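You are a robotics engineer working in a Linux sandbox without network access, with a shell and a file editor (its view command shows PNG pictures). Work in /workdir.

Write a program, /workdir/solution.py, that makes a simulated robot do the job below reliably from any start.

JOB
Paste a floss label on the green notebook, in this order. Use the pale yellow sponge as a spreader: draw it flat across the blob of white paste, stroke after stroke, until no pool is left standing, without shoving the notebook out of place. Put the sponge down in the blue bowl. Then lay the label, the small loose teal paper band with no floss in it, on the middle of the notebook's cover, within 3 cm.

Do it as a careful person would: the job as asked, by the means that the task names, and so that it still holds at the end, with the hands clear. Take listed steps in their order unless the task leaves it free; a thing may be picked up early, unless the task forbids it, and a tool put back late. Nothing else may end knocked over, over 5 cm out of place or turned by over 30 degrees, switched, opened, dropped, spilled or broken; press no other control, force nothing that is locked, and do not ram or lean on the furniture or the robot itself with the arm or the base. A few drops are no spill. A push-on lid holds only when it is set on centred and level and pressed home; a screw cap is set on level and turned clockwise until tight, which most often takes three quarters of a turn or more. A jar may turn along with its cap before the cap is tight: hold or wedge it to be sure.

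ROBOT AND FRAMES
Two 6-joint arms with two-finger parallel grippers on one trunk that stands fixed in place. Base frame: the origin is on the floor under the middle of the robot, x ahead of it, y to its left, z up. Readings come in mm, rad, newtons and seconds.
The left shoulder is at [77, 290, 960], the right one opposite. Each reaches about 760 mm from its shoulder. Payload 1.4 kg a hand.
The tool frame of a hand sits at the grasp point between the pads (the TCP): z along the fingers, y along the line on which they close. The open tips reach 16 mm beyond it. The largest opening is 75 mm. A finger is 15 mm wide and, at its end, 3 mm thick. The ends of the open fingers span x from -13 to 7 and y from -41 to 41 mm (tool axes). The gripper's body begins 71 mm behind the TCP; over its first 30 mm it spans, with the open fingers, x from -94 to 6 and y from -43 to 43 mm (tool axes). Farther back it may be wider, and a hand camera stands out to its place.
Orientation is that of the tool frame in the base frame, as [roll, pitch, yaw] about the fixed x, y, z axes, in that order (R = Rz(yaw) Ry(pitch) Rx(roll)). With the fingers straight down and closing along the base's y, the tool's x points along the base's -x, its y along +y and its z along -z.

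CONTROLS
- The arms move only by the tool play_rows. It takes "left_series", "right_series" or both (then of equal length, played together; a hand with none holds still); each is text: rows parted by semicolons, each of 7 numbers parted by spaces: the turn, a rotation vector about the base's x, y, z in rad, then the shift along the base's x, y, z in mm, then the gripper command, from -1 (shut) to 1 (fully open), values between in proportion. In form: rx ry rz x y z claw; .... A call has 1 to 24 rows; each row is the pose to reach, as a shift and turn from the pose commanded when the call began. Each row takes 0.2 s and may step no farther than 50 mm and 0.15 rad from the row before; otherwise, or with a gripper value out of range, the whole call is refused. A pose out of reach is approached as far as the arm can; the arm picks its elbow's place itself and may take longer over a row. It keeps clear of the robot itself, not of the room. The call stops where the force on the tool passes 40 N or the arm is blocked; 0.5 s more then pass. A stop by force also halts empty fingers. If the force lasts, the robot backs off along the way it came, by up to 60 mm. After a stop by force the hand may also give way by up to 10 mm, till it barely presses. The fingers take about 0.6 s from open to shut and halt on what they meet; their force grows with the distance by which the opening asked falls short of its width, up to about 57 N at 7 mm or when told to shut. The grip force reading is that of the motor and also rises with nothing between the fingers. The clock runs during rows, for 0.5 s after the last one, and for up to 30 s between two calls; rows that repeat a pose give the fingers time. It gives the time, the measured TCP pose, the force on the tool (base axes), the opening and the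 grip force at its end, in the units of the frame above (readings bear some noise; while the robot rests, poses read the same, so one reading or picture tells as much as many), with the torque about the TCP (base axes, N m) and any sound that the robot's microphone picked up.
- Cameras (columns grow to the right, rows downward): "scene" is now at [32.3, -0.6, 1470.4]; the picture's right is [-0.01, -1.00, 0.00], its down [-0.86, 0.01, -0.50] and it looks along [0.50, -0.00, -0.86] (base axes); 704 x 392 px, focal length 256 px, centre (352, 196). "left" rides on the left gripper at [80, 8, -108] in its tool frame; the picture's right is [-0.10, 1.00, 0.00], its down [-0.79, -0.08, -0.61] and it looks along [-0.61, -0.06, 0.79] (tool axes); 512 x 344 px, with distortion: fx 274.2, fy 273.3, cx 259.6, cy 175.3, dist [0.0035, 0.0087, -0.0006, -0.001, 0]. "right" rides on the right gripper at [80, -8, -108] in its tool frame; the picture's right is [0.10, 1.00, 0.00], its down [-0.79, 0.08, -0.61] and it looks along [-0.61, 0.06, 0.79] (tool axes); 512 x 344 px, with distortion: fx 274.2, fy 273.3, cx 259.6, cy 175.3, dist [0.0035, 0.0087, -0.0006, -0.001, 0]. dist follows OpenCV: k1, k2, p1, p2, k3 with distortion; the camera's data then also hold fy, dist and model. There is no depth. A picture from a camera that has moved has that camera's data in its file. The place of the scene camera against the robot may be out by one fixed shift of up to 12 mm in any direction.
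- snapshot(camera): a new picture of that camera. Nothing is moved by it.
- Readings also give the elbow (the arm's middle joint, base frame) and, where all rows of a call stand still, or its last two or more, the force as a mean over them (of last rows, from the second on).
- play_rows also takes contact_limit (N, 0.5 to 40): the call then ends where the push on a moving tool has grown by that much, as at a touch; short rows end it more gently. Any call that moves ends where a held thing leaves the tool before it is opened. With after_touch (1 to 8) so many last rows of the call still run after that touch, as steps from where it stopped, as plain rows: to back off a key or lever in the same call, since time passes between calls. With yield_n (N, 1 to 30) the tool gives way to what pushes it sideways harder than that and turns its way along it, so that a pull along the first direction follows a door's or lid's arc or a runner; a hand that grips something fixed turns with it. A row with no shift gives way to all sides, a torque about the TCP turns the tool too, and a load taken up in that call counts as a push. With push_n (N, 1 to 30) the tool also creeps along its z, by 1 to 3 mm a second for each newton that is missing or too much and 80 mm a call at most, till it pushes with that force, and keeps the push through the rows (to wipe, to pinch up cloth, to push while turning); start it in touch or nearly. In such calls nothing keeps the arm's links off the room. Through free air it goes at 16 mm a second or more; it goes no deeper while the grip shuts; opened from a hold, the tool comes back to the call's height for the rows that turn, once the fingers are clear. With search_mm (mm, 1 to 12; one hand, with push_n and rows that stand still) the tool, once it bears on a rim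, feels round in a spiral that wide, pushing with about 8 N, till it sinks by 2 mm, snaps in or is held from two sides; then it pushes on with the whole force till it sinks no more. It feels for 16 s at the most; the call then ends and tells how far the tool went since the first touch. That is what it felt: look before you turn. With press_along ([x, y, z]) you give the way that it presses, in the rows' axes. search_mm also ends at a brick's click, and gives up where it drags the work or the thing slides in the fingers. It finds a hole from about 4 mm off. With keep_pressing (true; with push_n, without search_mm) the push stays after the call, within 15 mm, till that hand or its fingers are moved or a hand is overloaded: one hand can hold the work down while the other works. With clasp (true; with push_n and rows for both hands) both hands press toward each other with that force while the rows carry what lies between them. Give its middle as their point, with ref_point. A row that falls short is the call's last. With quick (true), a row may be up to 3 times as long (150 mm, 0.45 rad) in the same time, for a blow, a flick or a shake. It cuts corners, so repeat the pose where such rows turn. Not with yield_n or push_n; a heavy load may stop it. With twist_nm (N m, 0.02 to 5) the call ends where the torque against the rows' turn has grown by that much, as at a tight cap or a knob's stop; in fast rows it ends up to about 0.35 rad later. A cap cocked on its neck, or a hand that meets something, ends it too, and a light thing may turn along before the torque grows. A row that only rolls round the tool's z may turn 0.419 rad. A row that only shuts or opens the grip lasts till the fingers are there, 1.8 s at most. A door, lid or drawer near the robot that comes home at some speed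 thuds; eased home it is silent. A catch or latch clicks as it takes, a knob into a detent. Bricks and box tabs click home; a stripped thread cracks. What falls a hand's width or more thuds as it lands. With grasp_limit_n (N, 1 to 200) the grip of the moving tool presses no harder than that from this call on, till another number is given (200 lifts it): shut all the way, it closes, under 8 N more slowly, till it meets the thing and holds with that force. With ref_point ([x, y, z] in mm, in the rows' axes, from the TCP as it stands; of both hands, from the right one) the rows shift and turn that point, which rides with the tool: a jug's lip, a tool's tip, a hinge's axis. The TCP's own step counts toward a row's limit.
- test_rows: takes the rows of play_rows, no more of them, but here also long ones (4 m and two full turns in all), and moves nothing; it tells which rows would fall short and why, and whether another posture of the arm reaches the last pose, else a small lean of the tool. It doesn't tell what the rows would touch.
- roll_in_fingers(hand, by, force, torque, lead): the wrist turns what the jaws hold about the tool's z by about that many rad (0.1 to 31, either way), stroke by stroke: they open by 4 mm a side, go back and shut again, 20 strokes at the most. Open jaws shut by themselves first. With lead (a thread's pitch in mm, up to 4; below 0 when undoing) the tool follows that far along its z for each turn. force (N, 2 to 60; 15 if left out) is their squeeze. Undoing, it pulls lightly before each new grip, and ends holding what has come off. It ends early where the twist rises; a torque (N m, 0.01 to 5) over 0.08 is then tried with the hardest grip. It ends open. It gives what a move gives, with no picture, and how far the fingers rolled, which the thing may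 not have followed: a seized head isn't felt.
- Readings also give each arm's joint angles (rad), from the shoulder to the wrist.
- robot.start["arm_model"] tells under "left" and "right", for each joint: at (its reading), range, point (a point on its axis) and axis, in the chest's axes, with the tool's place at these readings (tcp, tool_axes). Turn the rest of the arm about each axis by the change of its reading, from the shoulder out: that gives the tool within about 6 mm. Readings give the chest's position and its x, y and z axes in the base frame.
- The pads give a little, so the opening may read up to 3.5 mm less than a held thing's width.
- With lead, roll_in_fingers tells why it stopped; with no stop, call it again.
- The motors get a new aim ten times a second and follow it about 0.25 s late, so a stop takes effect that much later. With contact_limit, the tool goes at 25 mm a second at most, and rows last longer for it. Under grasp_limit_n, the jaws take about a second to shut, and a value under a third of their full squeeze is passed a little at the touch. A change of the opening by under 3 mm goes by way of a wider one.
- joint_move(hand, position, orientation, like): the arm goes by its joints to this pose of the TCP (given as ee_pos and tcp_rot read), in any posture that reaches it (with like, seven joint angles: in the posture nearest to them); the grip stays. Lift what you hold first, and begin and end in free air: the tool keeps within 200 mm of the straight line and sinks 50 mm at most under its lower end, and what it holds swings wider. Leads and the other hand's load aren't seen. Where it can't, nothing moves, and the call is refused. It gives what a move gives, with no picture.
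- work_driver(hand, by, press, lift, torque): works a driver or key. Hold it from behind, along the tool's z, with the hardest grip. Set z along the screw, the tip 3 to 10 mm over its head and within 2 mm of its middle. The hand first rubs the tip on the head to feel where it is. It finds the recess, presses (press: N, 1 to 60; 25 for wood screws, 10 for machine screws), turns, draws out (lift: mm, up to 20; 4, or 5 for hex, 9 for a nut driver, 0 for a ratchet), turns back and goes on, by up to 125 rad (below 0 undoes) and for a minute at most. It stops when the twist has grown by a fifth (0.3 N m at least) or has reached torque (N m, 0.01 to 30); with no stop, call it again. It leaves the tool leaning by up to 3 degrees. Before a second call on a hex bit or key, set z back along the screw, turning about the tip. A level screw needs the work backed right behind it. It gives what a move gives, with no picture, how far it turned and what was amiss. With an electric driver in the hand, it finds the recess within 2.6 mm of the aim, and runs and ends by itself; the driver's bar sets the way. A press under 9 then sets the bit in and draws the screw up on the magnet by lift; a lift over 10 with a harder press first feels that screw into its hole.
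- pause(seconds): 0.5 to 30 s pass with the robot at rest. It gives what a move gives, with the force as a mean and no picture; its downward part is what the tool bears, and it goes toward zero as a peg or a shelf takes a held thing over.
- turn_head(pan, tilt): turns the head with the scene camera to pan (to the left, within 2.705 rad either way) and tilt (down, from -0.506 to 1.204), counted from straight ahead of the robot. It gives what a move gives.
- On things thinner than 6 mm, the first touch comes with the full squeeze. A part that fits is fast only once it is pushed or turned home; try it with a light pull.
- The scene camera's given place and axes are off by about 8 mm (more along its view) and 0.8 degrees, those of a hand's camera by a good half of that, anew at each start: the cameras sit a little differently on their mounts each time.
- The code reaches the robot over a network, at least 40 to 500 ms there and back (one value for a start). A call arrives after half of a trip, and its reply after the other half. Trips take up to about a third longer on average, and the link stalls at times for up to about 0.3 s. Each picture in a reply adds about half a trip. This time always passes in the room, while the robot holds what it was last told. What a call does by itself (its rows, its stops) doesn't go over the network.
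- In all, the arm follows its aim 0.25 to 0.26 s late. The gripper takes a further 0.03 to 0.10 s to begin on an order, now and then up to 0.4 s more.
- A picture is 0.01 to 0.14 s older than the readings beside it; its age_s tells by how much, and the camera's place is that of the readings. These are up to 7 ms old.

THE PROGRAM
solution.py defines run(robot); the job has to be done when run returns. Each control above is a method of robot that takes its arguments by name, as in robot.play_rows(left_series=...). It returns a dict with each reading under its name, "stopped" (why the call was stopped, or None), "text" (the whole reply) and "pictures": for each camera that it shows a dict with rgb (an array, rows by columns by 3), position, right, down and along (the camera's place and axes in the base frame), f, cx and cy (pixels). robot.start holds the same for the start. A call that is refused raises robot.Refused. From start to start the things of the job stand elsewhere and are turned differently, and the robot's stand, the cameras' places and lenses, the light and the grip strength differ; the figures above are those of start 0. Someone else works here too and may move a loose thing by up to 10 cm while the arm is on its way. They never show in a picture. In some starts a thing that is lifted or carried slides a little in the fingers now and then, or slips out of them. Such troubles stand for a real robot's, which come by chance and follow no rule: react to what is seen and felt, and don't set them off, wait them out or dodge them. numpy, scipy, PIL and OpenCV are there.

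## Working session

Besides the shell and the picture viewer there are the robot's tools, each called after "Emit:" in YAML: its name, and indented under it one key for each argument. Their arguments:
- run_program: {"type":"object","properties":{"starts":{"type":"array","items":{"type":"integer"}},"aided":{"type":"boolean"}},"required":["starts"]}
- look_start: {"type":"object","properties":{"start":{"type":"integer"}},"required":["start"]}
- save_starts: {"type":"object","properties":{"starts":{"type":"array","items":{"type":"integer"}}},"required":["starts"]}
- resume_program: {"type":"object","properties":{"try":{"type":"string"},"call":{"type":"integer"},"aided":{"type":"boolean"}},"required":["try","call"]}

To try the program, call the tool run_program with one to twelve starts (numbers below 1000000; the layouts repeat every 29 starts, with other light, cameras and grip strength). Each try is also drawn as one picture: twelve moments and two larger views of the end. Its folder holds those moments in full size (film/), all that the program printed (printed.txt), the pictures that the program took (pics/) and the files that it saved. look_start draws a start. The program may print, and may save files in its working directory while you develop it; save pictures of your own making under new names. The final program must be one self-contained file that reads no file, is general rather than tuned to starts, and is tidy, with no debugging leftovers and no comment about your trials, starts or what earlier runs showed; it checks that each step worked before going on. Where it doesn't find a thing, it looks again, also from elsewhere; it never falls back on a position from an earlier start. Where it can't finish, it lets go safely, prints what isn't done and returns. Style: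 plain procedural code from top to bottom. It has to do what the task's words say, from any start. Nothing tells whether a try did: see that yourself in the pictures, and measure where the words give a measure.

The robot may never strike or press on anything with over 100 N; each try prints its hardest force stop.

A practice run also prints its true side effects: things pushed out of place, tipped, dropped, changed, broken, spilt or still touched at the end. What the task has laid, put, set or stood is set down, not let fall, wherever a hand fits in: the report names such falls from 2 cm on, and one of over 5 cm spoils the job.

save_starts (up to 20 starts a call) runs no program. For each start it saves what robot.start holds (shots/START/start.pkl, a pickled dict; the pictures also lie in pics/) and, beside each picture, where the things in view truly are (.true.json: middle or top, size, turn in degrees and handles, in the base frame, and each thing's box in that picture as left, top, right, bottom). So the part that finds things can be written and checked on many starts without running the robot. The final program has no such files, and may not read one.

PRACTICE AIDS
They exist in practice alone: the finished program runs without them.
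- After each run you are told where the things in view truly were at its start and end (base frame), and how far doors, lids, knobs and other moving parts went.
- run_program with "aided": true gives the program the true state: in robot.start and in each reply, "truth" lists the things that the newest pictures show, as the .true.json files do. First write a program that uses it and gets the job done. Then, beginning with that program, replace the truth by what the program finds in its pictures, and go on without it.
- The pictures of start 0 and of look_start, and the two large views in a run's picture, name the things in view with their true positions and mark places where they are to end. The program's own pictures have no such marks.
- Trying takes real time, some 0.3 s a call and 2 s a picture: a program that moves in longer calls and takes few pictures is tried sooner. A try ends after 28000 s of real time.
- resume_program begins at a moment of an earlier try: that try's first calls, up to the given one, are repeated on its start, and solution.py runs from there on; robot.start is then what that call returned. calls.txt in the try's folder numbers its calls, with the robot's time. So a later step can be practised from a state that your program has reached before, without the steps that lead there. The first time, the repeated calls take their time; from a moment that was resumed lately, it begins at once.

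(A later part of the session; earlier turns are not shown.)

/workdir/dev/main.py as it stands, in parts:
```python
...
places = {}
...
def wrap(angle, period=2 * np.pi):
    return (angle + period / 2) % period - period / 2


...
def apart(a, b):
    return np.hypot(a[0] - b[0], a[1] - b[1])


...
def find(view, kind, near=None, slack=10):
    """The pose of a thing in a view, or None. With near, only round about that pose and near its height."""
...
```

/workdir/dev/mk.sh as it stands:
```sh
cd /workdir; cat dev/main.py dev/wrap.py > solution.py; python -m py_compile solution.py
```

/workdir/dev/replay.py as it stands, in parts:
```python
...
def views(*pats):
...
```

```bash
cd /workdir; cat dev/main.py | sed -n 1,340p
```

```text
"""Spread the paste on the notebook with the sponge, put the sponge in the bowl, lay the label on the cover.

Lengths are in mm and angles in rad, in the base frame. A thing's pose is x, y, z of the middle of its
underside, its yaw and two tilts. A hand is steered by the point between its fingertips, by its heading
(the way its camera faces) and by its lean (how far the fingers point that way from straight down).
"""
import cv2
import numpy as np
from scipy import ndimage
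from scipy.optimize import least_squares
from scipy.spatial.transform import Rotation

TABLE = 760.0
SIZES = {"sponge": (70, 47, 28), "label": (26, 12, 5), "notebook": (210, 148, 12), "bowl": (152, 152, 56)}
OPENING = {"sponge": 75, "label": 44}
RELEASE = {"sponge": 62, "label": 30}
SQUEEZE = {"sponge": 5, "label": 6}
TIP_HEIGHT = {"sponge": 8, "label": 0}
TIP = np.array([6.0, 0.0, 16.0])
CAMERA = np.array([80.0, 0.0, -108.0])
FLIP = np.diag([-1.0, 1.0, -1.0])
UP = np.array([0.0, 0.0, 1.0])
JOINTS = [0, 1, 3, 4, 5, 6]
HEAD_POSES = ((0.0, 1.0), (0.4, 0.9), (-0.4, 0.9), (0.0, 1.2))
BENDS = (0.9, 0.45)
MAX_LEAN = 0.7
STROKE = 45
CARRY = 32

now = {}
aims = {}
claw = {}
places = {}
loads = {}
dropped = set()
table_tones = {}
camera_shifts = {}


# Geometry

def turn(rotation_vector):
    return cv2.Rodrigues(np.asarray(rotation_vector, float))[0]


def wrap(angle, period=2 * np.pi):
    return (angle + period / 2) % period - period / 2


def ahead(heading):
    return np.array([np.cos(heading), np.sin(heading), 0.0])


def apart(a, b):
    return np.hypot(a[0] - b[0], a[1] - b[1])


def attitude(heading, lean, roll=0.0):
    return Rotation.from_euler("ZYX", [heading, -lean, roll]).as_matrix() @ FLIP


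def placed(points, pose):
    return points @ (turn([pose[4], pose[5], 0]) @ turn([0, 0, pose[3]])).T + pose[:3]


# The arms

def tool_axes(hand):
    return Rotation.from_euler("xyz", now[hand + "_tcp_rot"]).as_matrix()


def tip(hand):
    return now[hand + "_ee_pos"] + tool_axes(hand) @ TIP


def hand_pose(hand):
    """The fingertips' place with the heading, lean and roll, as they are read. Aims have the same form."""
    heading, pitch, roll = Rotation.from_matrix(tool_axes(hand) @ FLIP).as_euler("ZYX")
    return np.r_[tip(hand), heading, -pitch, roll]


def pivot(hand):
    return np.add(now["arm_model"][hand]["point"][0], now["chest position"]) * [1, 1, 0]


def bearing(hand, point):
    return np.arctan2(point[1] - pivot(hand)[1], point[0] - pivot(hand)[0])


def forward_kinematics(hand, joints):
    model = now["arm_model"][hand]
    rotation, shift = np.eye(3), np.array(now["chest position"], float)
    axes, points = [], []
    for i in JOINTS:
        axis, point = np.array(model["axis"][i]), np.array(model["point"][i])
        axes.append(rotation @ axis)
        points.append(rotation @ point + shift)
        step = turn(axis * (joints[i] - model["at"][i]))
        shift, rotation = shift + rotation @ (point - step @ point), rotation @ step
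    tcp = rotation @ model["tcp"] + shift
    jacobian = np.vstack([np.cross(axes, tcp - np.array(points)).T, np.transpose(axes)])
    return tcp, rotation @ np.transpose(model["tool_axes"]), jacobian


def reachable(hand, point, heading, lean, bend=BENDS[0]):
    """Whether the fingertips get there with every joint short of its stop and the elbow bent at least so far."""
    low, high = np.transpose(now["arm_model"][hand]["range"]) + [[0.08], [-0.08]]
    low[3] = bend
    axes = attitude(heading, lean)
    weights = np.array([1, 1, 1, 300, 300, 300])
    joints = np.array([bearing(hand, point), 0.7, 0, 1.4, 0.9, 1.57, -wrap(heading - bearing(hand, point))])
    for _ in range(30):
        joints = np.clip(joints, low, high)
        tcp, tool, jacobian = forward_kinematics(hand, joints)
        error = np.r_[point - axes @ TIP - tcp, Rotation.from_matrix(axes @ tool.T).as_rotvec()] * weights
        if np.linalg.norm(error) < 0.5:
            return True
        jacobian = jacobian * weights[:, None]
        step = np.linalg.solve(jacobian.T @ jacobian + 100 * np.eye(6), jacobian.T @ error)
        joints[JOINTS] += step * min(1, 0.5 / np.abs(step).max())
    return False


def least_lean(hand, point, lean):
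    """The least lean, from the given one on, with which the hand reaches a point while it faces outward."""
    options = [(tilt, BENDS[0]) for tilt in np.arange(lean, MAX_LEAN, 0.03)] + [(MAX_LEAN, BENDS[1])]
    for tilt, bend in options:
        if reachable(hand, point, bearing(hand, point), tilt, bend):
            return tilt
    raise RuntimeError(f"a place is out of the {hand} hand's reach")


def play(robot, hand, path, **options):
    """Move a hand's aim along a path. The hand itself trails its aim and presses the harder the farther it does."""
    base_axes = attitude(*aims[hand][3:])
    rows = []
    for aim in path:
        axes = attitude(*aim[3:])
        shift = aim[:3] - aims[hand][:3] - (axes - base_axes) @ TIP
        rows.append([*Rotation.from_matrix(axes @ base_axes.T).as_rotvec(), *shift, claw[hand]])
    series = ";".join(" ".join(f"{value:.5f}" for value in row) for row in rows)
    now.update(robot.play_rows(**{hand + "_series": series}, **options))
    aims[hand] = hand_pose(hand) if now["stopped"] else path[-1]
    if hand in loads and now[hand + "_finger_gap"] < 2:
        kind = loads.pop(hand)["kind"]
        dropped.add(kind)
        raise RuntimeError(f"the {kind} slipped out of the fingers")


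def set_gap(robot, hand, gap, **options):
    claw[hand] = gap / 37.5 - 1
    play(robot, hand, [aims[hand]] * 3, **options)


def set_height(robot, hand, height):
    goal = np.r_[aims[hand][:2], height, aims[hand][3:]]
    play(robot, hand, np.linspace(aims[hand], goal, 3 + int(abs(height - aims[hand][2]) / 10))[1:])


def glide(robot, hand, goal, heading, lean, pace=25):
    """One move round the shoulder, with reach, height and attitude changing evenly, by pace mm a row."""
    aim = aims[hand]
    start = np.array([bearing(hand, aim), apart(aim, pivot(hand)), aim[2], wrap(aim[3] - bearing(hand, aim)), *aim[4:]])
    end = np.array([bearing(hand, goal), apart(goal, pivot(hand)), goal[2], wrap(heading - bearing(hand, goal)), lean, 0])
    change = end - start
    swing = abs(change[0] + change[3]) + abs(change[4]) + abs(change[5])
    count = int(max(np.linalg.norm(goal - aim[:3]) / pace, swing / 0.12)) + 1
    path = [np.r_[pivot(hand) + reach * ahead(way) + height * UP, way + twist, tilt, roll]
            for way, reach, height, twist, tilt, roll in np.linspace(start, end, count + 1)[1:]]
    for first in range(0, count, 24):
        play(robot, hand, path[first:first + 24])
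        if now["stopped"]:
            break


def go(robot, hand, goal, heading, lean):
    """Glide through free air, and once more if the hand ends farther off than its soft joints explain."""
    for _ in range(2):
        glide(robot, hand, goal, heading, lean)
        if np.linalg.norm(tip(hand) - goal) < 17:
            return
        aims[hand] = hand_pose(hand)
    raise RuntimeError(f"the {hand} hand did not get where it was sent")


def rise(robot, hand, height):
    """Straight up to a height, or back along the fingers where the arm does not reach that."""
    heading, lean = aims[hand][3:5]
    gain = height - aims[hand][2]
    if gain > 0:
        goal = aims[hand][:3] + gain * UP
        if not reachable(hand, goal, heading, lean):
            goal -= gain * np.tan(lean) * ahead(heading)
        go(robot, hand, goal, heading, lean)


def park(robot, hand):
    side = 1 if hand == "left" else -1
    goal = np.array([245.0, 480 * side, 995])
    if np.linalg.norm(tip(hand) - goal) > 40:
        rise(robot, hand, TABLE + 95)
        go(robot, hand, goal, 0.5 * side, 0)


def touch_down(robot, hand, spot, heading, lean):
    """Sink onto a spot in short steps until the hand stays behind its aim; returns the fingertips' height."""
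    glide(robot, hand, spot + 12 * UP, heading, lean, pace=10)
    while aims[hand][2] > spot[2] - 45:
        before = tip(hand)[2]
        set_height(robot, hand, aims[hand][2] - 4)
        level = tip(hand)[2]
        push = level - aims[hand][2] - apart(spot, pivot(hand)) / 42  # the lag beyond what friction makes
        if push > 6 or (push > 0 and before - level < 2.5):
            return level
    raise RuntimeError(f"the {hand} hand felt nothing under it")


# Seeing

def sight_lines(view, pixels):
    flat = cv2.undistortPoints(np.asarray(pixels, float).reshape(-1, 1, 2), view["K"], view["dist"])[:, 0]
    lines = np.c_[flat, np.ones(len(flat))] @ view["axes"].T
    return lines / np.linalg.norm(lines, axis=1, keepdims=True)


def on_plane(view, pixels, z):
    lines = sight_lines(view, pixels)
    return view["eye"] + lines * ((z - view["eye"][2]) / np.minimum(lines[:, 2:], -1e-3))


def project(view, points):
    local = (points - view["eye"]) @ view["axes"]
    local[:, 2] = np.maximum(local[:, 2], np.hypot(local[:, 0], local[:, 1]) / 3 + 1)
    return cv2.projectPoints(local, np.zeros(3), np.zeros(3), view["K"], view["dist"])[0][:, 0]


def make_view(picture, camera):
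    """A picture's camera and its colour masks. Colours count relative to the bare table, so the light drops out."""
    left, _, right = np.linalg.svd(np.transpose([picture["right"], picture["down"], picture["along"]]))
    view = {"axes": left @ right, "eye": np.array(picture["position"], float),
            "dist": np.array(picture.get("dist", np.zeros(5)), float),
            "K": np.array([[picture["f"], 0, picture["cx"]],
                           [0, picture.get("fy", picture["f"]), picture["cy"]], [0, 0, 1.0]])}
    rgb = picture["rgb"]
    log = np.log(cv2.GaussianBlur(rgb.astype(np.float32), (0, 0), 0.7) + 8)
    tones = np.dstack([log[..., 1] - log[..., 0], log[..., 1] - log[..., 2], log.mean(2)])
    rows, cols = np.mgrid[2:rgb.shape[0]:4, 2:rgb.shape[1]:4].reshape(2, -1)
    ground, sample = on_plane(view, np.c_[cols, rows], TABLE), tones[rows, cols]
    bare = (np.abs(ground[:, 0] - 505) < 255) & (np.abs(ground[:, 1]) < 600) & (rgb[rows, cols].max(1) < 252)
    bare &= (np.abs(sample[:, 0]) < 0.16) & (np.abs(sample[:, 1] - 0.13) < 0.18)
    if bare.sum() < 50:
        bare[:] = True
    bare &= sample[:, 2] > np.percentile(sample[bare, 2], 95) - 0.4
    table_tones.setdefault(camera, []).append(np.median(sample[bare], 0))
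    green, yellow, light = np.moveaxis(tones - np.median(table_tones[camera], 0), 2, 0)
    view["sponge"] = ((yellow + green > 0.06) & (yellow - green > 0.04) & (yellow + 0.06 * light > 0.065)
                      & (green > -0.1) & (green < 0.16) & (light > -1.3))
    view["notebook"] = (green > 0.14) & (yellow > 0.3 * green) & (yellow < 1.5 * green) & (light > -1.9)
    view["bowl"] = (green - yellow > 0.19) & (yellow < -0.08) & (green > 0.08) & (green < 0.36) & (light > -1.1)
    view["label"] = (green > 0.22) & (yellow < 0.2 * green) & (yellow > -0.5 * green)
    view["gleam"] = (green > 0.07) & ~view["notebook"]
    view["vivid"] = green > 0.31
    view["white"] = (np.abs(green) < 0.11) & (yellow < 0.07) & (light > -0.9)
    view["tones"] = (green, yellow, light); view["ref"] = np.median(sample[bare], 0), bare.sum()  # DEV
    fingers = np.clip(np.percentile(light, 10) + 0.4, -1.15, -0.75)
    view["dark"] = (light < fingers) & (green > -0.07) & (green < 0.14) & (np.abs(yellow + 0.03) < 0.13)
    return view


def locate_camera(view, hand):
    """Note how far a hand's camera sits off its given place, going by where it shows the two open fingertips."""
    axes = tool_axes(hand)
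    tips = tip(hand) + np.outer([-1, 1], axes[:, 1]) * (now[hand + "_finger_gap"] / 2 + 1.5)
    patches = ndimage.label(view["dark"])[0]
    gripper = np.argwhere(view["dark"] & np.isin(patches, patches[-20]))[:, ::-1]
    found = []
    for expected in project(view, tips):
        finger = gripper[np.all(np.abs(gripper - expected) < 40, axis=1)]
        if len(finger) < 20:
            return
        found.append(finger[finger[:, 1] <= finger[:, 1].min() + 2].mean(0) - [0, 1.5])
    fit = least_squares(lambda shift: np.r_[(project(view, tips - axes @ shift) - found).ravel(), shift / 4], np.zeros(3))
    if np.abs(fit.fun[:4]).max() < 3 and np.linalg.norm(fit.x) < 20:
        camera_shifts.setdefault(hand, []).append(fit.x)


def look(robot, camera, fingers_free=False):
    if camera in aims and now[camera + "_joint angles"][3] < 0.8:
        now.update(robot.pause(seconds=1.5))  # a nearly stretched arm sways for a moment
    view = make_view(robot.snapshot(camera=camera)["pictures"][camera], camera)
    if fingers_free:
        locate_camera(view, camera)
    if camera in camera_shifts:
        view["eye"] += tool_axes(camera) @ np.median(camera_shifts[camera], axis=0)
    return view


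def body_of(kind):
    """The corners of what shows in a thing's colour: the bowl's rim, the notebook's cover, or else a box."""
    length, width, height = SIZES[kind]
    if kind == "bowl":
        return np.array([length / 2 * ahead(angle) + height * UP for angle in np.arange(40) * np.pi / 20])
    levels = (height,) if kind == "notebook" else (0, height)
    return np.array([[x * length / 2, y * width / 2, z] for x in (-1, 1) for y in (-1, 1) for z in levels])


def beyond_outline(view, corners, lines):
    """By how many pixels each line of sight passes outside a convex body (below zero: inside)."""
    spokes = corners - view["eye"]
    flat = spokes[:, :2] / np.minimum(spokes[:, 2:], -1)
    ring = spokes[cv2.convexHull(flat.astype(np.float32), returnPoints=False)[:, 0]]
    normals = np.cross(ring, np.roll(ring, -1, axis=0))
    normals /= np.linalg.norm(normals, axis=1, keepdims=True) + 1e-9
    normals *= -np.sign(normals @ spokes.mean(0))[:, None]
    return (lines @ normals.T).max(1) * view["K"][0, 0]


def some_pixels(mask, count):
    pixels = np.argwhere(mask)[:, ::-1]
    return pixels[np.linspace(0, len(pixels) - 1, min(count, len(pixels))).astype(int)]


def fit_body(view, kind, patch, guesses, expected, slack):
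    """The pose whose outline runs along a patch's edge, and how well the two then cover each other (0 to 1).

    Where the patch is cut off, the thing may reach on unseen; what that leaves open stays as expected.
    """
    body = body_of(kind)
    hidden = view["dark"] if kind == "sponge" else view["dark"] | view["sponge"]
    if kind == "notebook":
        hidden = hidden | ndimage.binary_opening(view["gleam"], np.ones((5, 5)))
    corners = cv2.convexHull(cv2.findNonZero(patch.astype(np.uint8)))
    hull = cv2.fillConvexPoly(np.zeros(patch.shape, np.uint8), corners, 1) > 0
    cut_off = ndimage.binary_dilation(hidden, iterations=3, border_value=1)
    away = ndimage.distance_transform_edt(~hull)
    edge = some_pixels(hull & ~ndimage.binary_erosion(hull), 200)
    clear = some_pixels((away > 3) & (away < np.sqrt(hull.sum()) / 4 + 5) & ~cut_off & ~view[kind], 200)
    lines = sight_lines(view, np.vstack([edge, clear]))
    open_end = (cut_off | ~ndimage.binary_dilation(patch, iterations=2))[edge[:, 1], edge[:, 0]]
    low = np.r_[np.where(open_end, 0, -np.inf), np.full(len(clear), -np.inf)]
```

```bash
cd /workdir; cat dev/main.py | sed -n '341,$p'
```

```text
    high = np.r_[np.full(len(edge), np.inf), np.zeros(len(clear))]

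    def misfit(values, blur):
        pose, bleed = values[:6], values[6]
        gap = np.clip(beyond_outline(view, placed(body, pose), lines) - bleed, low, high)
        gap = np.sign(gap) * np.sqrt(64 * np.log1p((gap / blur) ** 2) / len(edge))
        return np.r_[gap, (pose[:3] - expected[:3]) / [40, 40, slack], pose[4:] / 0.04, bleed]

    def refine(values, blur):
        return least_squares(misfit, values, args=(blur,), x_scale=[3, 3, 3, 0.1, 0.03, 0.03, 1], max_nfev=25, ftol=1e-3)

    fits = [refine(refine([*guess, 0, 0, 0], 6).x, 2) for guess in guesses]
    best = min(fits, key=lambda fit: fit.cost).x
    cols, rows = some_pixels(~hidden & (away < np.sqrt(hull.sum())), 5000).T
    inside = beyond_outline(view, placed(body, best), sight_lines(view, np.c_[cols, rows])) < best[6] + 0.5
    shown = ndimage.binary_fill_holes(patch)[rows, cols]
    return best[:6], (inside & shown).sum() / max(1, (inside | shown).sum())


def loose_band(view, patch):
    """Whether a teal patch is vivid and has the table, the cover or the fingers round it, as no part of a thing has."""
    ring = ndimage.binary_dilation(patch, iterations=7) & ~ndimage.binary_dilation(patch, iterations=3)
    return view["vivid"][patch].mean() > 0.2 and (view["white"] | view["notebook"] | view["dark"])[ring].mean() > 0.6


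def find(view, kind, near=None, slack=10):
    """The pose of a thing in a view, or None. With near, only round about that pose and near its height."""
    mask = ndimage.binary_opening(view[kind], np.ones((2, 2)))
    patches = ndimage.label(mask | ndimage.binary_closing(mask, iterations=2))[0]
    length, _, height = SIZES[kind]
    level = TABLE if near is None else near[2]
    best, best_match = None, 0.45
    for index in 1 + np.argsort(-np.bincount(patches.ravel())[1:])[:40]:
        patch = patches == index
        points = on_plane(view, np.argwhere(patch)[:, ::-1], level + 0.8 * height)
        x, y, _ = np.median(points, axis=0)
        _, span, angle = cv2.minAreaRect(points[:, :2].astype(np.float32))
        if not (220 < x < 690 and abs(y) < 580 and 0.4 * length < max(span) < 2 * length + 60):
            continue
        if (near is not None and apart((x, y), near) > 170) or (kind == "label" and not loose_band(view, patch)):
            continue
        guesses = [[x, y, level, yaw] for yaw in np.radians(angle + np.array([0, 45, 90, 135]))]
        guesses = guesses[:1 if kind == "bowl" else 4] + ([] if near is None else [near[:4]])
        pose, match = fit_body(view, kind, patch, guesses, guesses[-1], slack)
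        if match > best_match:
            best, best_match = pose, match
    return best


def survey(robot, kinds):
    """With both arms out of the way, turn the head until one picture shows all these things."""
    for hand in ("left", "right"):
        park(robot, hand)
    for pan, tilt in HEAD_POSES:
        now.update(robot.turn_head(pan=pan, tilt=tilt))
        view = look(robot, "scene")
        seen = {kind: find(view, kind) for kind in kinds}
        missing = [kind for kind in kinds if seen[kind] is None]
        if not missing:
            places.update(seen)
            for kind in kinds:
                if kind in OPENING and on_cover(places[kind]):
                    places[kind][2] = cover_middle()[2]
                    sight(robot, view, kind, slack=2)
            return
    raise RuntimeError("cannot find the " + " or the ".join(missing))


def sight(robot, view, kind, slack=10):
    """Renew a thing's place from a hand's view, or by the head if it has gone from there; returns how far it moved."""
    before = places[kind]
    pose = find(view, kind, before, slack)
    if pose is None:
        pose = find(look(robot, "scene"), kind, before)
        if pose is None or apart(pose, before) < 35:
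            raise RuntimeError(f"lost sight of the {kind}")
    places[kind] = pose
    return apart(pose, before)


def find_pool(view):
    """The middle of the white paste that stands on the cover, or None. The lettering lies farther out."""
    disc = [[x, y, SIZES["notebook"][2]] for x in range(-30, 31) for y in range(-30, 31) if np.hypot(x, y) < 30]
    points = placed(np.array(disc), places["notebook"])
    white = ndimage.map_coordinates(view["white"], project(view, points).T[::-1], order=0)
    return points[white].mean(0) if white.sum() > 12 else None


# Picking up and setting down

def on_cover(pose):
    along, across, _ = turn([0, 0, -places["notebook"][3]]) @ (pose[:3] - places["notebook"][:3])
    return abs(along) < SIZES["notebook"][0] / 2 and abs(across) < SIZES["notebook"][1] / 2


def grip_spot(kind, heading):
    return places[kind][:3] - 3 * ahead(heading)


def grip_attitude(hand, kind, lean):
    """A heading along the thing and a lean near the wished one, within reach and with the camera clear of the bowl."""
    pose = places[kind]
    options = [(abs(skew) + abs(tilt - lean) + 0.1 * abs(wrap(heading - aims[hand][3])) - bend, heading, tilt, bend)
               for bend in BENDS for skew in np.radians([0, 10, -10, 20, -20, 30, -30, 40, -40])
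               for heading in (pose[3] + skew, pose[3] + skew + np.pi)
               for tilt in (min(lean, 0.63), *np.radians([8, 14, 20, 26, 31, 36]))]
    for _, heading, tilt, bend in sorted(options):
        spot, axes = grip_spot(kind, heading), attitude(heading, tilt)
        camera = spot + axes @ (CAMERA - TIP)
        if apart(camera, places["bowl"]) < 115 and camera[2] < spot[2] + SIZES["bowl"][2] + 32:
            continue
        if all(reachable(hand, spot - back * axes[:, 2], heading, tilt, bend) for back in (0, 60)):
            return heading, tilt
    raise RuntimeError(f"the {kind} is out of reach")


def straddle(robot, hand, kind, lean):
    """Bring the open fingertips down on both sides of a thing; returns the height at which they touch."""
    opening, close, slack = OPENING[kind], False, 10
    for _ in range(10):
        claw[hand] = opening / 37.5 - 1
        heading, tilt = grip_attitude(hand, kind, lean)
        spot, fingers = grip_spot(kind, heading), attitude(heading, tilt)[:, 2]
        backs = [SIZES[kind][2] + 30] if close else [110, 85, 60]
        back = next((b for b in backs if reachable(hand, spot - b * fingers, heading, tilt)), backs[-1])
        go(robot, hand, spot - back * fingers, heading, tilt)
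        yaw = places[kind][3]
        moved = sight(robot, look(robot, hand, fingers_free=not close), kind, slack)
        steady = moved < 10 and abs(wrap(places[kind][3] - yaw, np.pi)) < 0.2
        if not (close and steady):
            close = moved < 35
            if not close:
                rise(robot, hand, TABLE + 90)
            continue
        level = touch_down(robot, hand, grip_spot(kind, heading), heading, tilt)
        set_height(robot, hand, level)
        if level < places[kind][2] + 9:
            places[kind][2], slack = level, 2
            sight(robot, look(robot, hand), kind, slack)
            along, across, _ = turn([0, 0, -heading]) @ (grip_spot(kind, heading) - tip(hand))
            if abs(along) < SIZES[kind][0] / 12 + 3.5 and abs(across) < 11:
                return level
        elif kind == "label":
            opening = max(24, opening - 10)
        rise(robot, hand, level + SIZES[kind][2] + 30)
    raise RuntimeError(f"could not get the fingers round the {kind}")


def pick_up(robot, hand, kind, lean):
    dropped.discard(kind)
    height = straddle(robot, hand, kind, lean) + TIP_HEIGHT[kind]
    while tip(hand)[2] < height - 2 and aims[hand][2] < height + 15:
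        set_height(robot, hand, aims[hand][2] + 3)
    set_height(robot, hand, height)
    set_gap(robot, hand, 0, grasp_limit_n=SQUEEZE[kind])
    set_gap(robot, hand, 0)
    if not 0.25 < now[hand + "_finger_gap"] / SIZES[kind][1] < 1.7:
        set_gap(robot, hand, OPENING[kind])
        raise RuntimeError(f"the fingers did not close on the {kind}")
    loads[hand] = {"kind": kind, "origin": aims[hand], "lean": aims[hand][4]}
    rise(robot, hand, height + CARRY + 10)


def set_down(robot, hand, spot, heading, lean):
    """Lower the load until it rests, take the push off, open, and lift the fingers clear."""
    level = touch_down(robot, hand, spot, heading, lean)
    set_height(robot, hand, level)
    kind = loads.pop(hand)["kind"]
    set_gap(robot, hand, RELEASE[kind])
    rise(robot, hand, level + SIZES[kind][2] + 35)


def withdraw(robot):
    """Put back whatever the hands hold and take them out of the way."""
    for hand in ("left", "right"):
        try:
            if hand in loads:
                origin = loads[hand]["origin"]
                rise(robot, hand, origin[2] + CARRY + 10)
                go(robot, hand, np.r_[origin[:2], aims[hand][2]], *origin[3:5])
                set_down(robot, hand, origin[:3], *origin[3:5])
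            park(robot, hand)
        except (RuntimeError, robot.Refused) as trouble:
            print("While clearing the hands:", trouble)


# The job

def cover_middle():
    return places["notebook"][:3] + SIZES["notebook"][2] * UP


def hover_at_cover(robot, hand, aside):
    """Hold the load low over the cover, to one side of its middle, until two looks agree on where that is."""
    for _ in range(5):
        middle = cover_middle()
        goal = pivot(hand) + apart(middle, pivot(hand)) * ahead(bearing(hand, middle) + aside / apart(middle, pivot(hand)))
        goal[2] = middle[2] + CARRY + TIP_HEIGHT[loads[hand]["kind"]]
        go(robot, hand, goal, bearing(hand, goal), least_lean(hand, goal, loads[hand]["lean"]))
        view = look(robot, hand)
        if sight(robot, view, "notebook") < 12:
            return view
    raise RuntimeError("the notebook's place stays unsure")


def sponge_offset(view, hand):
    """From the fingertips to the middle of the held sponge's underside: along the heading, across it and up."""
    usual = np.array([3.0, 0, -TIP_HEIGHT["sponge"]])
    pose = find(view, "sponge", np.r_[tip(hand) + usual[2] * UP, aims[hand][3]])
    if pose is None or apart(pose, tip(hand)) > 30:
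        return usual
    return turn([0, 0, -aims[hand][3]]) @ (pose[:3] - tip(hand))


def fetch_sponge(robot):
    cover = cover_middle() + (CARRY + TIP_HEIGHT["sponge"]) * UP
    pick_up(robot, "right", "sponge", least_lean("right", cover, 0.35))


def spread_paste(robot):
    hand = "right"
    survey(robot, ("notebook", "sponge", "bowl"))
    fetch_sponge(robot)
    rounds = 0
    for _ in range(6):
        for aside in (-70, 70) if rounds else (-70,):  # a gleam on the cover shows from one side only
            view = hover_at_cover(robot, hand, aside)
            pool = find_pool(view)
            if pool is None and rounds:
                return
        target = cover_middle() if pool is None else pool
        target = target - turn([0, 0, bearing(hand, target)]) @ sponge_offset(view, hand)
        way, reach = bearing(hand, target), apart(target, pivot(hand))
        ends = (way + STROKE / reach, way - STROKE / reach)
        spot = pivot(hand) + reach * ahead(ends[1]) + target[2] * UP
        lean = least_lean(hand, spot, loads[hand]["lean"])
        level = touch_down(robot, hand, spot, ends[1], lean)
        height = level - 3 * (rounds + 1)
        set_height(robot, hand, height)
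        if sight(robot, look(robot, hand), "notebook") < 15:
            for end in ends * 3:
                glide(robot, hand, pivot(hand) + reach * ahead(end) + height * UP, end, lean, pace=10)
            rounds += 1
        rise(robot, hand, level + CARRY)
    raise RuntimeError("a pool of paste is still standing")


def sponge_in_bowl(robot):
    survey(robot, ("notebook", "sponge", "bowl"))
    return apart(places["sponge"], places["bowl"]) < 45


def stow_sponge(robot):
    hand = "right"
    if hand not in loads:
        if sponge_in_bowl(robot) and "sponge" not in dropped:
            return
        fetch_sponge(robot)
    height = TABLE + SIZES["bowl"][2] + TIP_HEIGHT["sponge"] + 25
    rise(robot, hand, height)
    aside = 80
    for _ in range(6):
        bowl = places["bowl"]
        goal = np.r_[bowl[:2], height] + aside * ahead(bearing(hand, bowl) + np.pi / 2)
        lean = least_lean(hand, goal, min(loads[hand]["lean"], 0.5))
        go(robot, hand, goal, bearing(hand, goal), lean)
        view = look(robot, hand)
        if sight(robot, view, "bowl") < 15 and aside == 0:
            break
        aside = 0
    else:
        raise RuntimeError("the bowl's place stays unsure")
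    heading = bearing(hand, places["bowl"])
    floor = places["bowl"][:3] + 7 * UP
    set_down(robot, hand, floor - turn([0, 0, heading]) @ sponge_offset(view, hand), heading, lean)
    if not sponge_in_bowl(robot):
        raise RuntimeError("the sponge does not lie in the bowl")


def label_on_middle(robot):
    survey(robot, ("notebook", "label"))
    return apart(places["label"], places["notebook"]) < 22


def lay_label(robot):
    if label_on_middle(robot) and "label" not in dropped:
        return
    hand = min(aims, key=lambda side: apart(places["label"], pivot(side)))
    pick_up(robot, hand, "label", least_lean(hand, cover_middle() + CARRY * UP, 0.3))
    hover_at_cover(robot, hand, 0)
    heading = bearing(hand, cover_middle())
    spot = cover_middle() - 3 * ahead(heading)
    set_down(robot, hand, spot, heading, least_lean(hand, spot, loads[hand]["lean"]))
    if not label_on_middle(robot):
        raise RuntimeError("the label does not lie on the middle of the cover")


def run(robot):
    for memory in (now, places, loads, dropped, table_tones, camera_shifts):
        memory.clear()
    now.update(robot.start)
    for hand in ("left", "right"):
        aims[hand], claw[hand] = hand_pose(hand), 1.0
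        locate_camera(make_view(now["pictures"][hand], hand), hand)
    steps = [("spread the paste", spread_paste), ("put the sponge in the bowl", stow_sponge),
             ("lay the label on the cover", lay_label)]
    for index, (name, step) in enumerate(steps):
        for _ in range(5):
            try:
                step(robot)
                break
            except (RuntimeError, robot.Refused) as trouble:
                print(f"Trying to {name}: {trouble}")
                withdraw(robot)
        else:
            print("Not done:", "; ".join(name for name, _ in steps[index:]))
            return
    print(f"Done: the label lies {apart(places['label'], places['notebook']):.0f} mm from the middle of the cover.")
```

```bash
cd /workdir/dev; cat wrap.py; cat t20.py; cat t19.py; cat t23.py; cat replay.py; ls ../runs | tail -40
```

```text
# ---- development logging ----
import pickle, sys, traceback
np.set_printoptions(suppress=True, linewidth=200, precision=1)
LOG = []
OUT = open('out.txt', 'w', buffering=1)
TRUE = {}
NAMES = {'sponge': 'dabbing sponge', 'label': 'empty skein band', 'notebook': 'pattern notebook', 'bowl': 'water bowl'}
def say(*a): print(*a, file=OUT)
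class Spy:
    def __init__(s, r): s.r = r; s.start = r.start; s.Refused = r.Refused; LOG.append(('start', dict(r.start)))
    def __getattr__(s, name):
        def call(**kw):
            who = '<'.join(f.name for f in traceback.extract_stack()[-2:-7:-1] if f.name not in ('play', '_play', 'run', '_run', 'w', 'glide', '<module>'))[:40]
            r = getattr(s.r, name)(**kw)
            LOG.append((who, dict(r, state={k: v for k, v in now.items() if k not in ('pictures', 'truth', 'text')}, shifts={k: list(v) for k, v in camera_shifts.items()}, places={k: v.copy() for k, v in places.items()}) if name == 'snapshot' else dict(r, kw=kw, call=name)))
            for t in r.get('truth') or []:
                if 'centre' in t: TRUE[t['name']] = t
            if name == 'play_rows':
                h = 'left' if 'left_series' in kw else 'right'
                R = Rotation.from_euler('xyz', r[h + '_tcp_rot']).as_matrix()
                say(f"{len(LOG)-1:3} t{r['t']:.0f} {h[0]} {who:32}", r[h + '_ee_pos'] + R @ TIP, np.degrees(Rotation.from_matrix(R @ FLIP).as_euler('ZYX')).round(), 'lag', (r[h + '_ee_pos'] + R @ TIP - _END[0][:3]).round().astype(int), 'q', r[h + '_joint angles'][3], 'Fz', r[h + '_wrist_force'][2], 'g', r[h + '_finger_gap'], r[h + '_gripper_force'], r['stopped'] or '')
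            else: say(f"{len(LOG)-1:3} {name} {kw} {who}")
            return r
        return call
def spy(name, show):
    f = globals()[name]
    def w(*a, **k):
        r = f(*a, **k); say('      ', name, show(a, r)); return r
    globals()[name] = w
def _pose(a, r):
    t = TRUE.get(NAMES[a[1]])
    return f"{a[1]} {None if r is None else np.r_[r[:3], np.degrees(r[3:])]} m {np.round(_M, 2).tolist()}" + (f" true {t['centre']} {t.get('yaw')}" if t else '') + (_M.clear() or '')
_M = []
_fit = fit_body
def fit_body(*a):
    r = _fit(*a); _M.append(r[1]); return r
spy('find', _pose); spy('find_pool', lambda a, r: r); spy('sponge_offset', lambda a, r: r)
spy('locate_camera', lambda a, r: np.array(camera_shifts.get(a[1], [])).round(1).tolist()); spy('grip_attitude', lambda a, r: np.degrees(r))
_END = [None]
_play = play
def play(robot, hand, path, **o):
    _END[0] = path[-1]; _play(robot, hand, path, **o)
_run = run
def run(robot):
    try: _run(Spy(robot))
    finally: pickle.dump(LOG, open('log.pkl', 'wb'))
from replay import *
from data import shots
N={'sponge': 'dabbing sponge', 'label': 'empty skein band', 'notebook': 'pattern notebook', 'bowl': 'water bowl'}
import main
M=[]; _f=main.fit_body
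def fb(*a):
    r=_f(*a); M.append(round(r[1],2)); return r
main.fit_body=fb
for name,c,pic,T,st,B in shots(('scene',)):
    table_tones.clear(); v=make_view(pic,c); o=name
    for k,n in N.items():
        M.clear(); p=find(v,k)
        o+=f" {k[:3]} "+('None' if p is None else f"{apart(p,T[n]['centre']):.0f}" if n in T else '?')+f"{sorted(M)[::-1][:2]}"
    print(o.replace('np.float64',''))
from replay import *
N={'sponge': 'dabbing sponge', 'label': 'empty skein band', 'notebook': 'pattern notebook', 'bowl': 'water bowl'}
from PIL import Image
ims=[]
for run,i,tag,c,v,T in views(*sys.argv[1:]):
    if c=='right' and 'stow' in tag and 'strad' not in tag:
        b=find(v,'bowl',places['bowl']); s=find(v,'sponge',tip(c)-8*UP)
        print(run,i,None if b is None else (b[:2]-T[N['bowl']]['centre'][:2]).round(),None if s is None else (s[:3]-tip(c)).round())
        if s is None or b is None:
            a=v['rgb'].copy(); a[v['sponge']]=(255,0,0); ims.append(np.hstack([v['rgb'],a]))
if ims: Image.fromarray(np.vstack(ims[:3])).save('../pics/h.png')
from replay import *
import main,time
M=[]; _f=main.fit_body
def fb(*a):
    r=_f(*a); M.append(r[1]); return r
main.fit_body=fb
rng=np.random.default_rng(0)
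try: V=pickle.load(open('/tmp/nbviews.pkl','rb'))
except Exception:
    V=[]
    for f in sorted(sum((glob.glob(f'/workdir/runs/{p}/log.pkl') for p in ('010*','012*','017*','019*','02*')),[])):
        L=pickle.load(open(f,'rb')); T={}; n=0
        for i,(tag,r) in enumerate(L):
            for t in r.get('truth') or []:
                if 'centre' in t: T[t['name']]=t
            if 'state' in r and ('hover' in tag or tag=='look<spread_paste'):
                c=list(r['pictures'])[0]
                if c=='scene' or r['state'][c+'_joint angles'][3]<.75: continue
                n+=1
                if n<9: V.append((f.split('/')[-2],i,c,r,dict(T),L[0][1]['pictures'][c]))
    pickle.dump(V,open('/tmp/nbviews.pkl','wb'))
E_=[];t0=time.time()
for run,i,c,r,T,p0 in V:
    table_tones.clear(); now.update(r['state']); make_view(p0,c); v=make_view(r['pictures'][c],c)
    if c in r['shifts']: v['eye']+=tool_axes(c)@np.median(r['shifts'][c],0)
    held=T['dabbing sponge' if c=='right' else 'empty skein band']['centre']
    t=T['pattern notebook']; yaw=np.radians(t['yaw']+90)
    true=np.array(t['centre'][:2])+3.5*ahead(yaw-np.pi/2)[:2]
    if c=='right':
        s=find(v,'sponge',np.r_[tip(c)-8*UP,hand_pose(c)[3],0,0]); off=(s[:2] if s is not None else tip(c)[:2])-held[:2]
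    else: off=tip(c)[:2]+3*ahead(hand_pose(c)[3])[:2]-held[:2]
    es=[]
    for d,dy in ((20,.08),(90,.4)):
        prior=np.r_[true+off+d*ahead(rng.uniform(0,7))[:2],762,yaw+dy*rng.choice([-1,1]),0,0]
        M.clear(); p=find(v,'notebook',prior)
        es.append(999 if p is None else apart(p,true+off))
    E_.append(es+[max(M or [0])])
    if max(es)>10: print(run,i,c,np.array(es),np.round(max(M or [0]),2))
print(len(E_),np.percentile(E_,[5,50,90,100],axis=0).round(2).tolist(),time.time()-t0)
import sys,glob,pickle; sys.path.insert(0,'/workdir/dev')
from main import *
np.set_printoptions(suppress=True,linewidth=200,precision=1)
def views(*pats):
    for f in sorted(sum((glob.glob(f'/workdir/runs/{p}/log.pkl') for p in pats),[])):
        L=pickle.load(open(f,'rb')); table_tones.clear(); now.update(L[0][1]); T={}
        for c in ('left','right'):
            if c in L[0][1]['pictures']: make_view(L[0][1]['pictures'][c],c)
        for i,(tag,r) in enumerate(L):
            for t in r.get('truth') or []:
                if 'centre' in t: T[t['name']]=t
            if 'state' not in r: continue
            c=list(r['pictures'])[0]; now.update(r['state']); places.clear(); places.update(r['places'])
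            v=make_view(r['pictures'][c],c); v['rgb']=r['pictures'][c]['rgb']
            if c in r['shifts']: v['eye']+=tool_axes(c)@np.median(r['shifts'][c],0)
            yield f.split('/')[-2],i,tag,c,v,T
004_start4
005_start0
005_start1
005_start26
005_start8
005_start9
006_start1
007_start1
008_start1
009_start1
010_start0
010_start1
011_start1
012_start11
012_start14
012_start17
012_start2
012_start3
012_start5
012_start6
012_start7
013_start6
014_start6
015_start6
016_start14
016_start6
017_start17
017_start2
017_start6
017_start7
018_start0
018_start7
019_start10
019_start12
019_start14
019_start16
019_start20
019_start22
019_start23
019_start28
```

```bash
cd /workdir/dev; cat > t25.py <<'EOF'
from replay import *
import main, main_v3, time
N={'sponge': 'dabbing sponge', 'label': 'empty skein band', 'notebook': 'pattern notebook', 'bowl': 'water bowl'}
D={}
for run,i,tag,c,v,T in views(*sys.argv[1:]):
    if c=='scene':
        kinds=[k for k in N if N[k] in T]
        near={k:None for k in kinds}
    elif 'straddle' in tag:
        kinds=['label' if 'lay' in tag or 'label' in places else 'sponge']; near={k:places[k] for k in kinds}
    elif 'stow' in tag: kinds=['bowl']; near={'bowl':places['bowl']}
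    else: continue
    for k in kinds:
        t=time.process_time(); a=main.find(v,k,near[k]); ta=time.process_time()-t
        t=time.process_time(); b=main_v3.find(v,k,near[k]); tb=time.process_time()-t
        e=lambda p: 999 if p is None else apart(p,T[N[k]]['centre'])
        d=999 if (a is None)!=(b is None) else 0 if a is None else apart(a,b)
        dy=0 if a is None or b is None or k=='bowl' else np.degrees(abs(wrap(a[3]-b[3],np.pi)))
        D.setdefault((c=='scene',k),[]).append((e(a),e(b),d,dy,ta,tb))
        if d>8 or dy>12: print(run,i,c,k,'new %.0f old %.0f diff %.0f dyaw %.0f'%(e(a),e(b),d,dy),flush=True)
for k,v in D.items(): print(k,len(v),np.percentile(v,[50,90,100],axis=0).round(1).tolist())
EOF
(python t25.py '017*' '019*' > /tmp/t25.txt 2>&1 &) ; sh mk.sh
```

```text
(no output)
```

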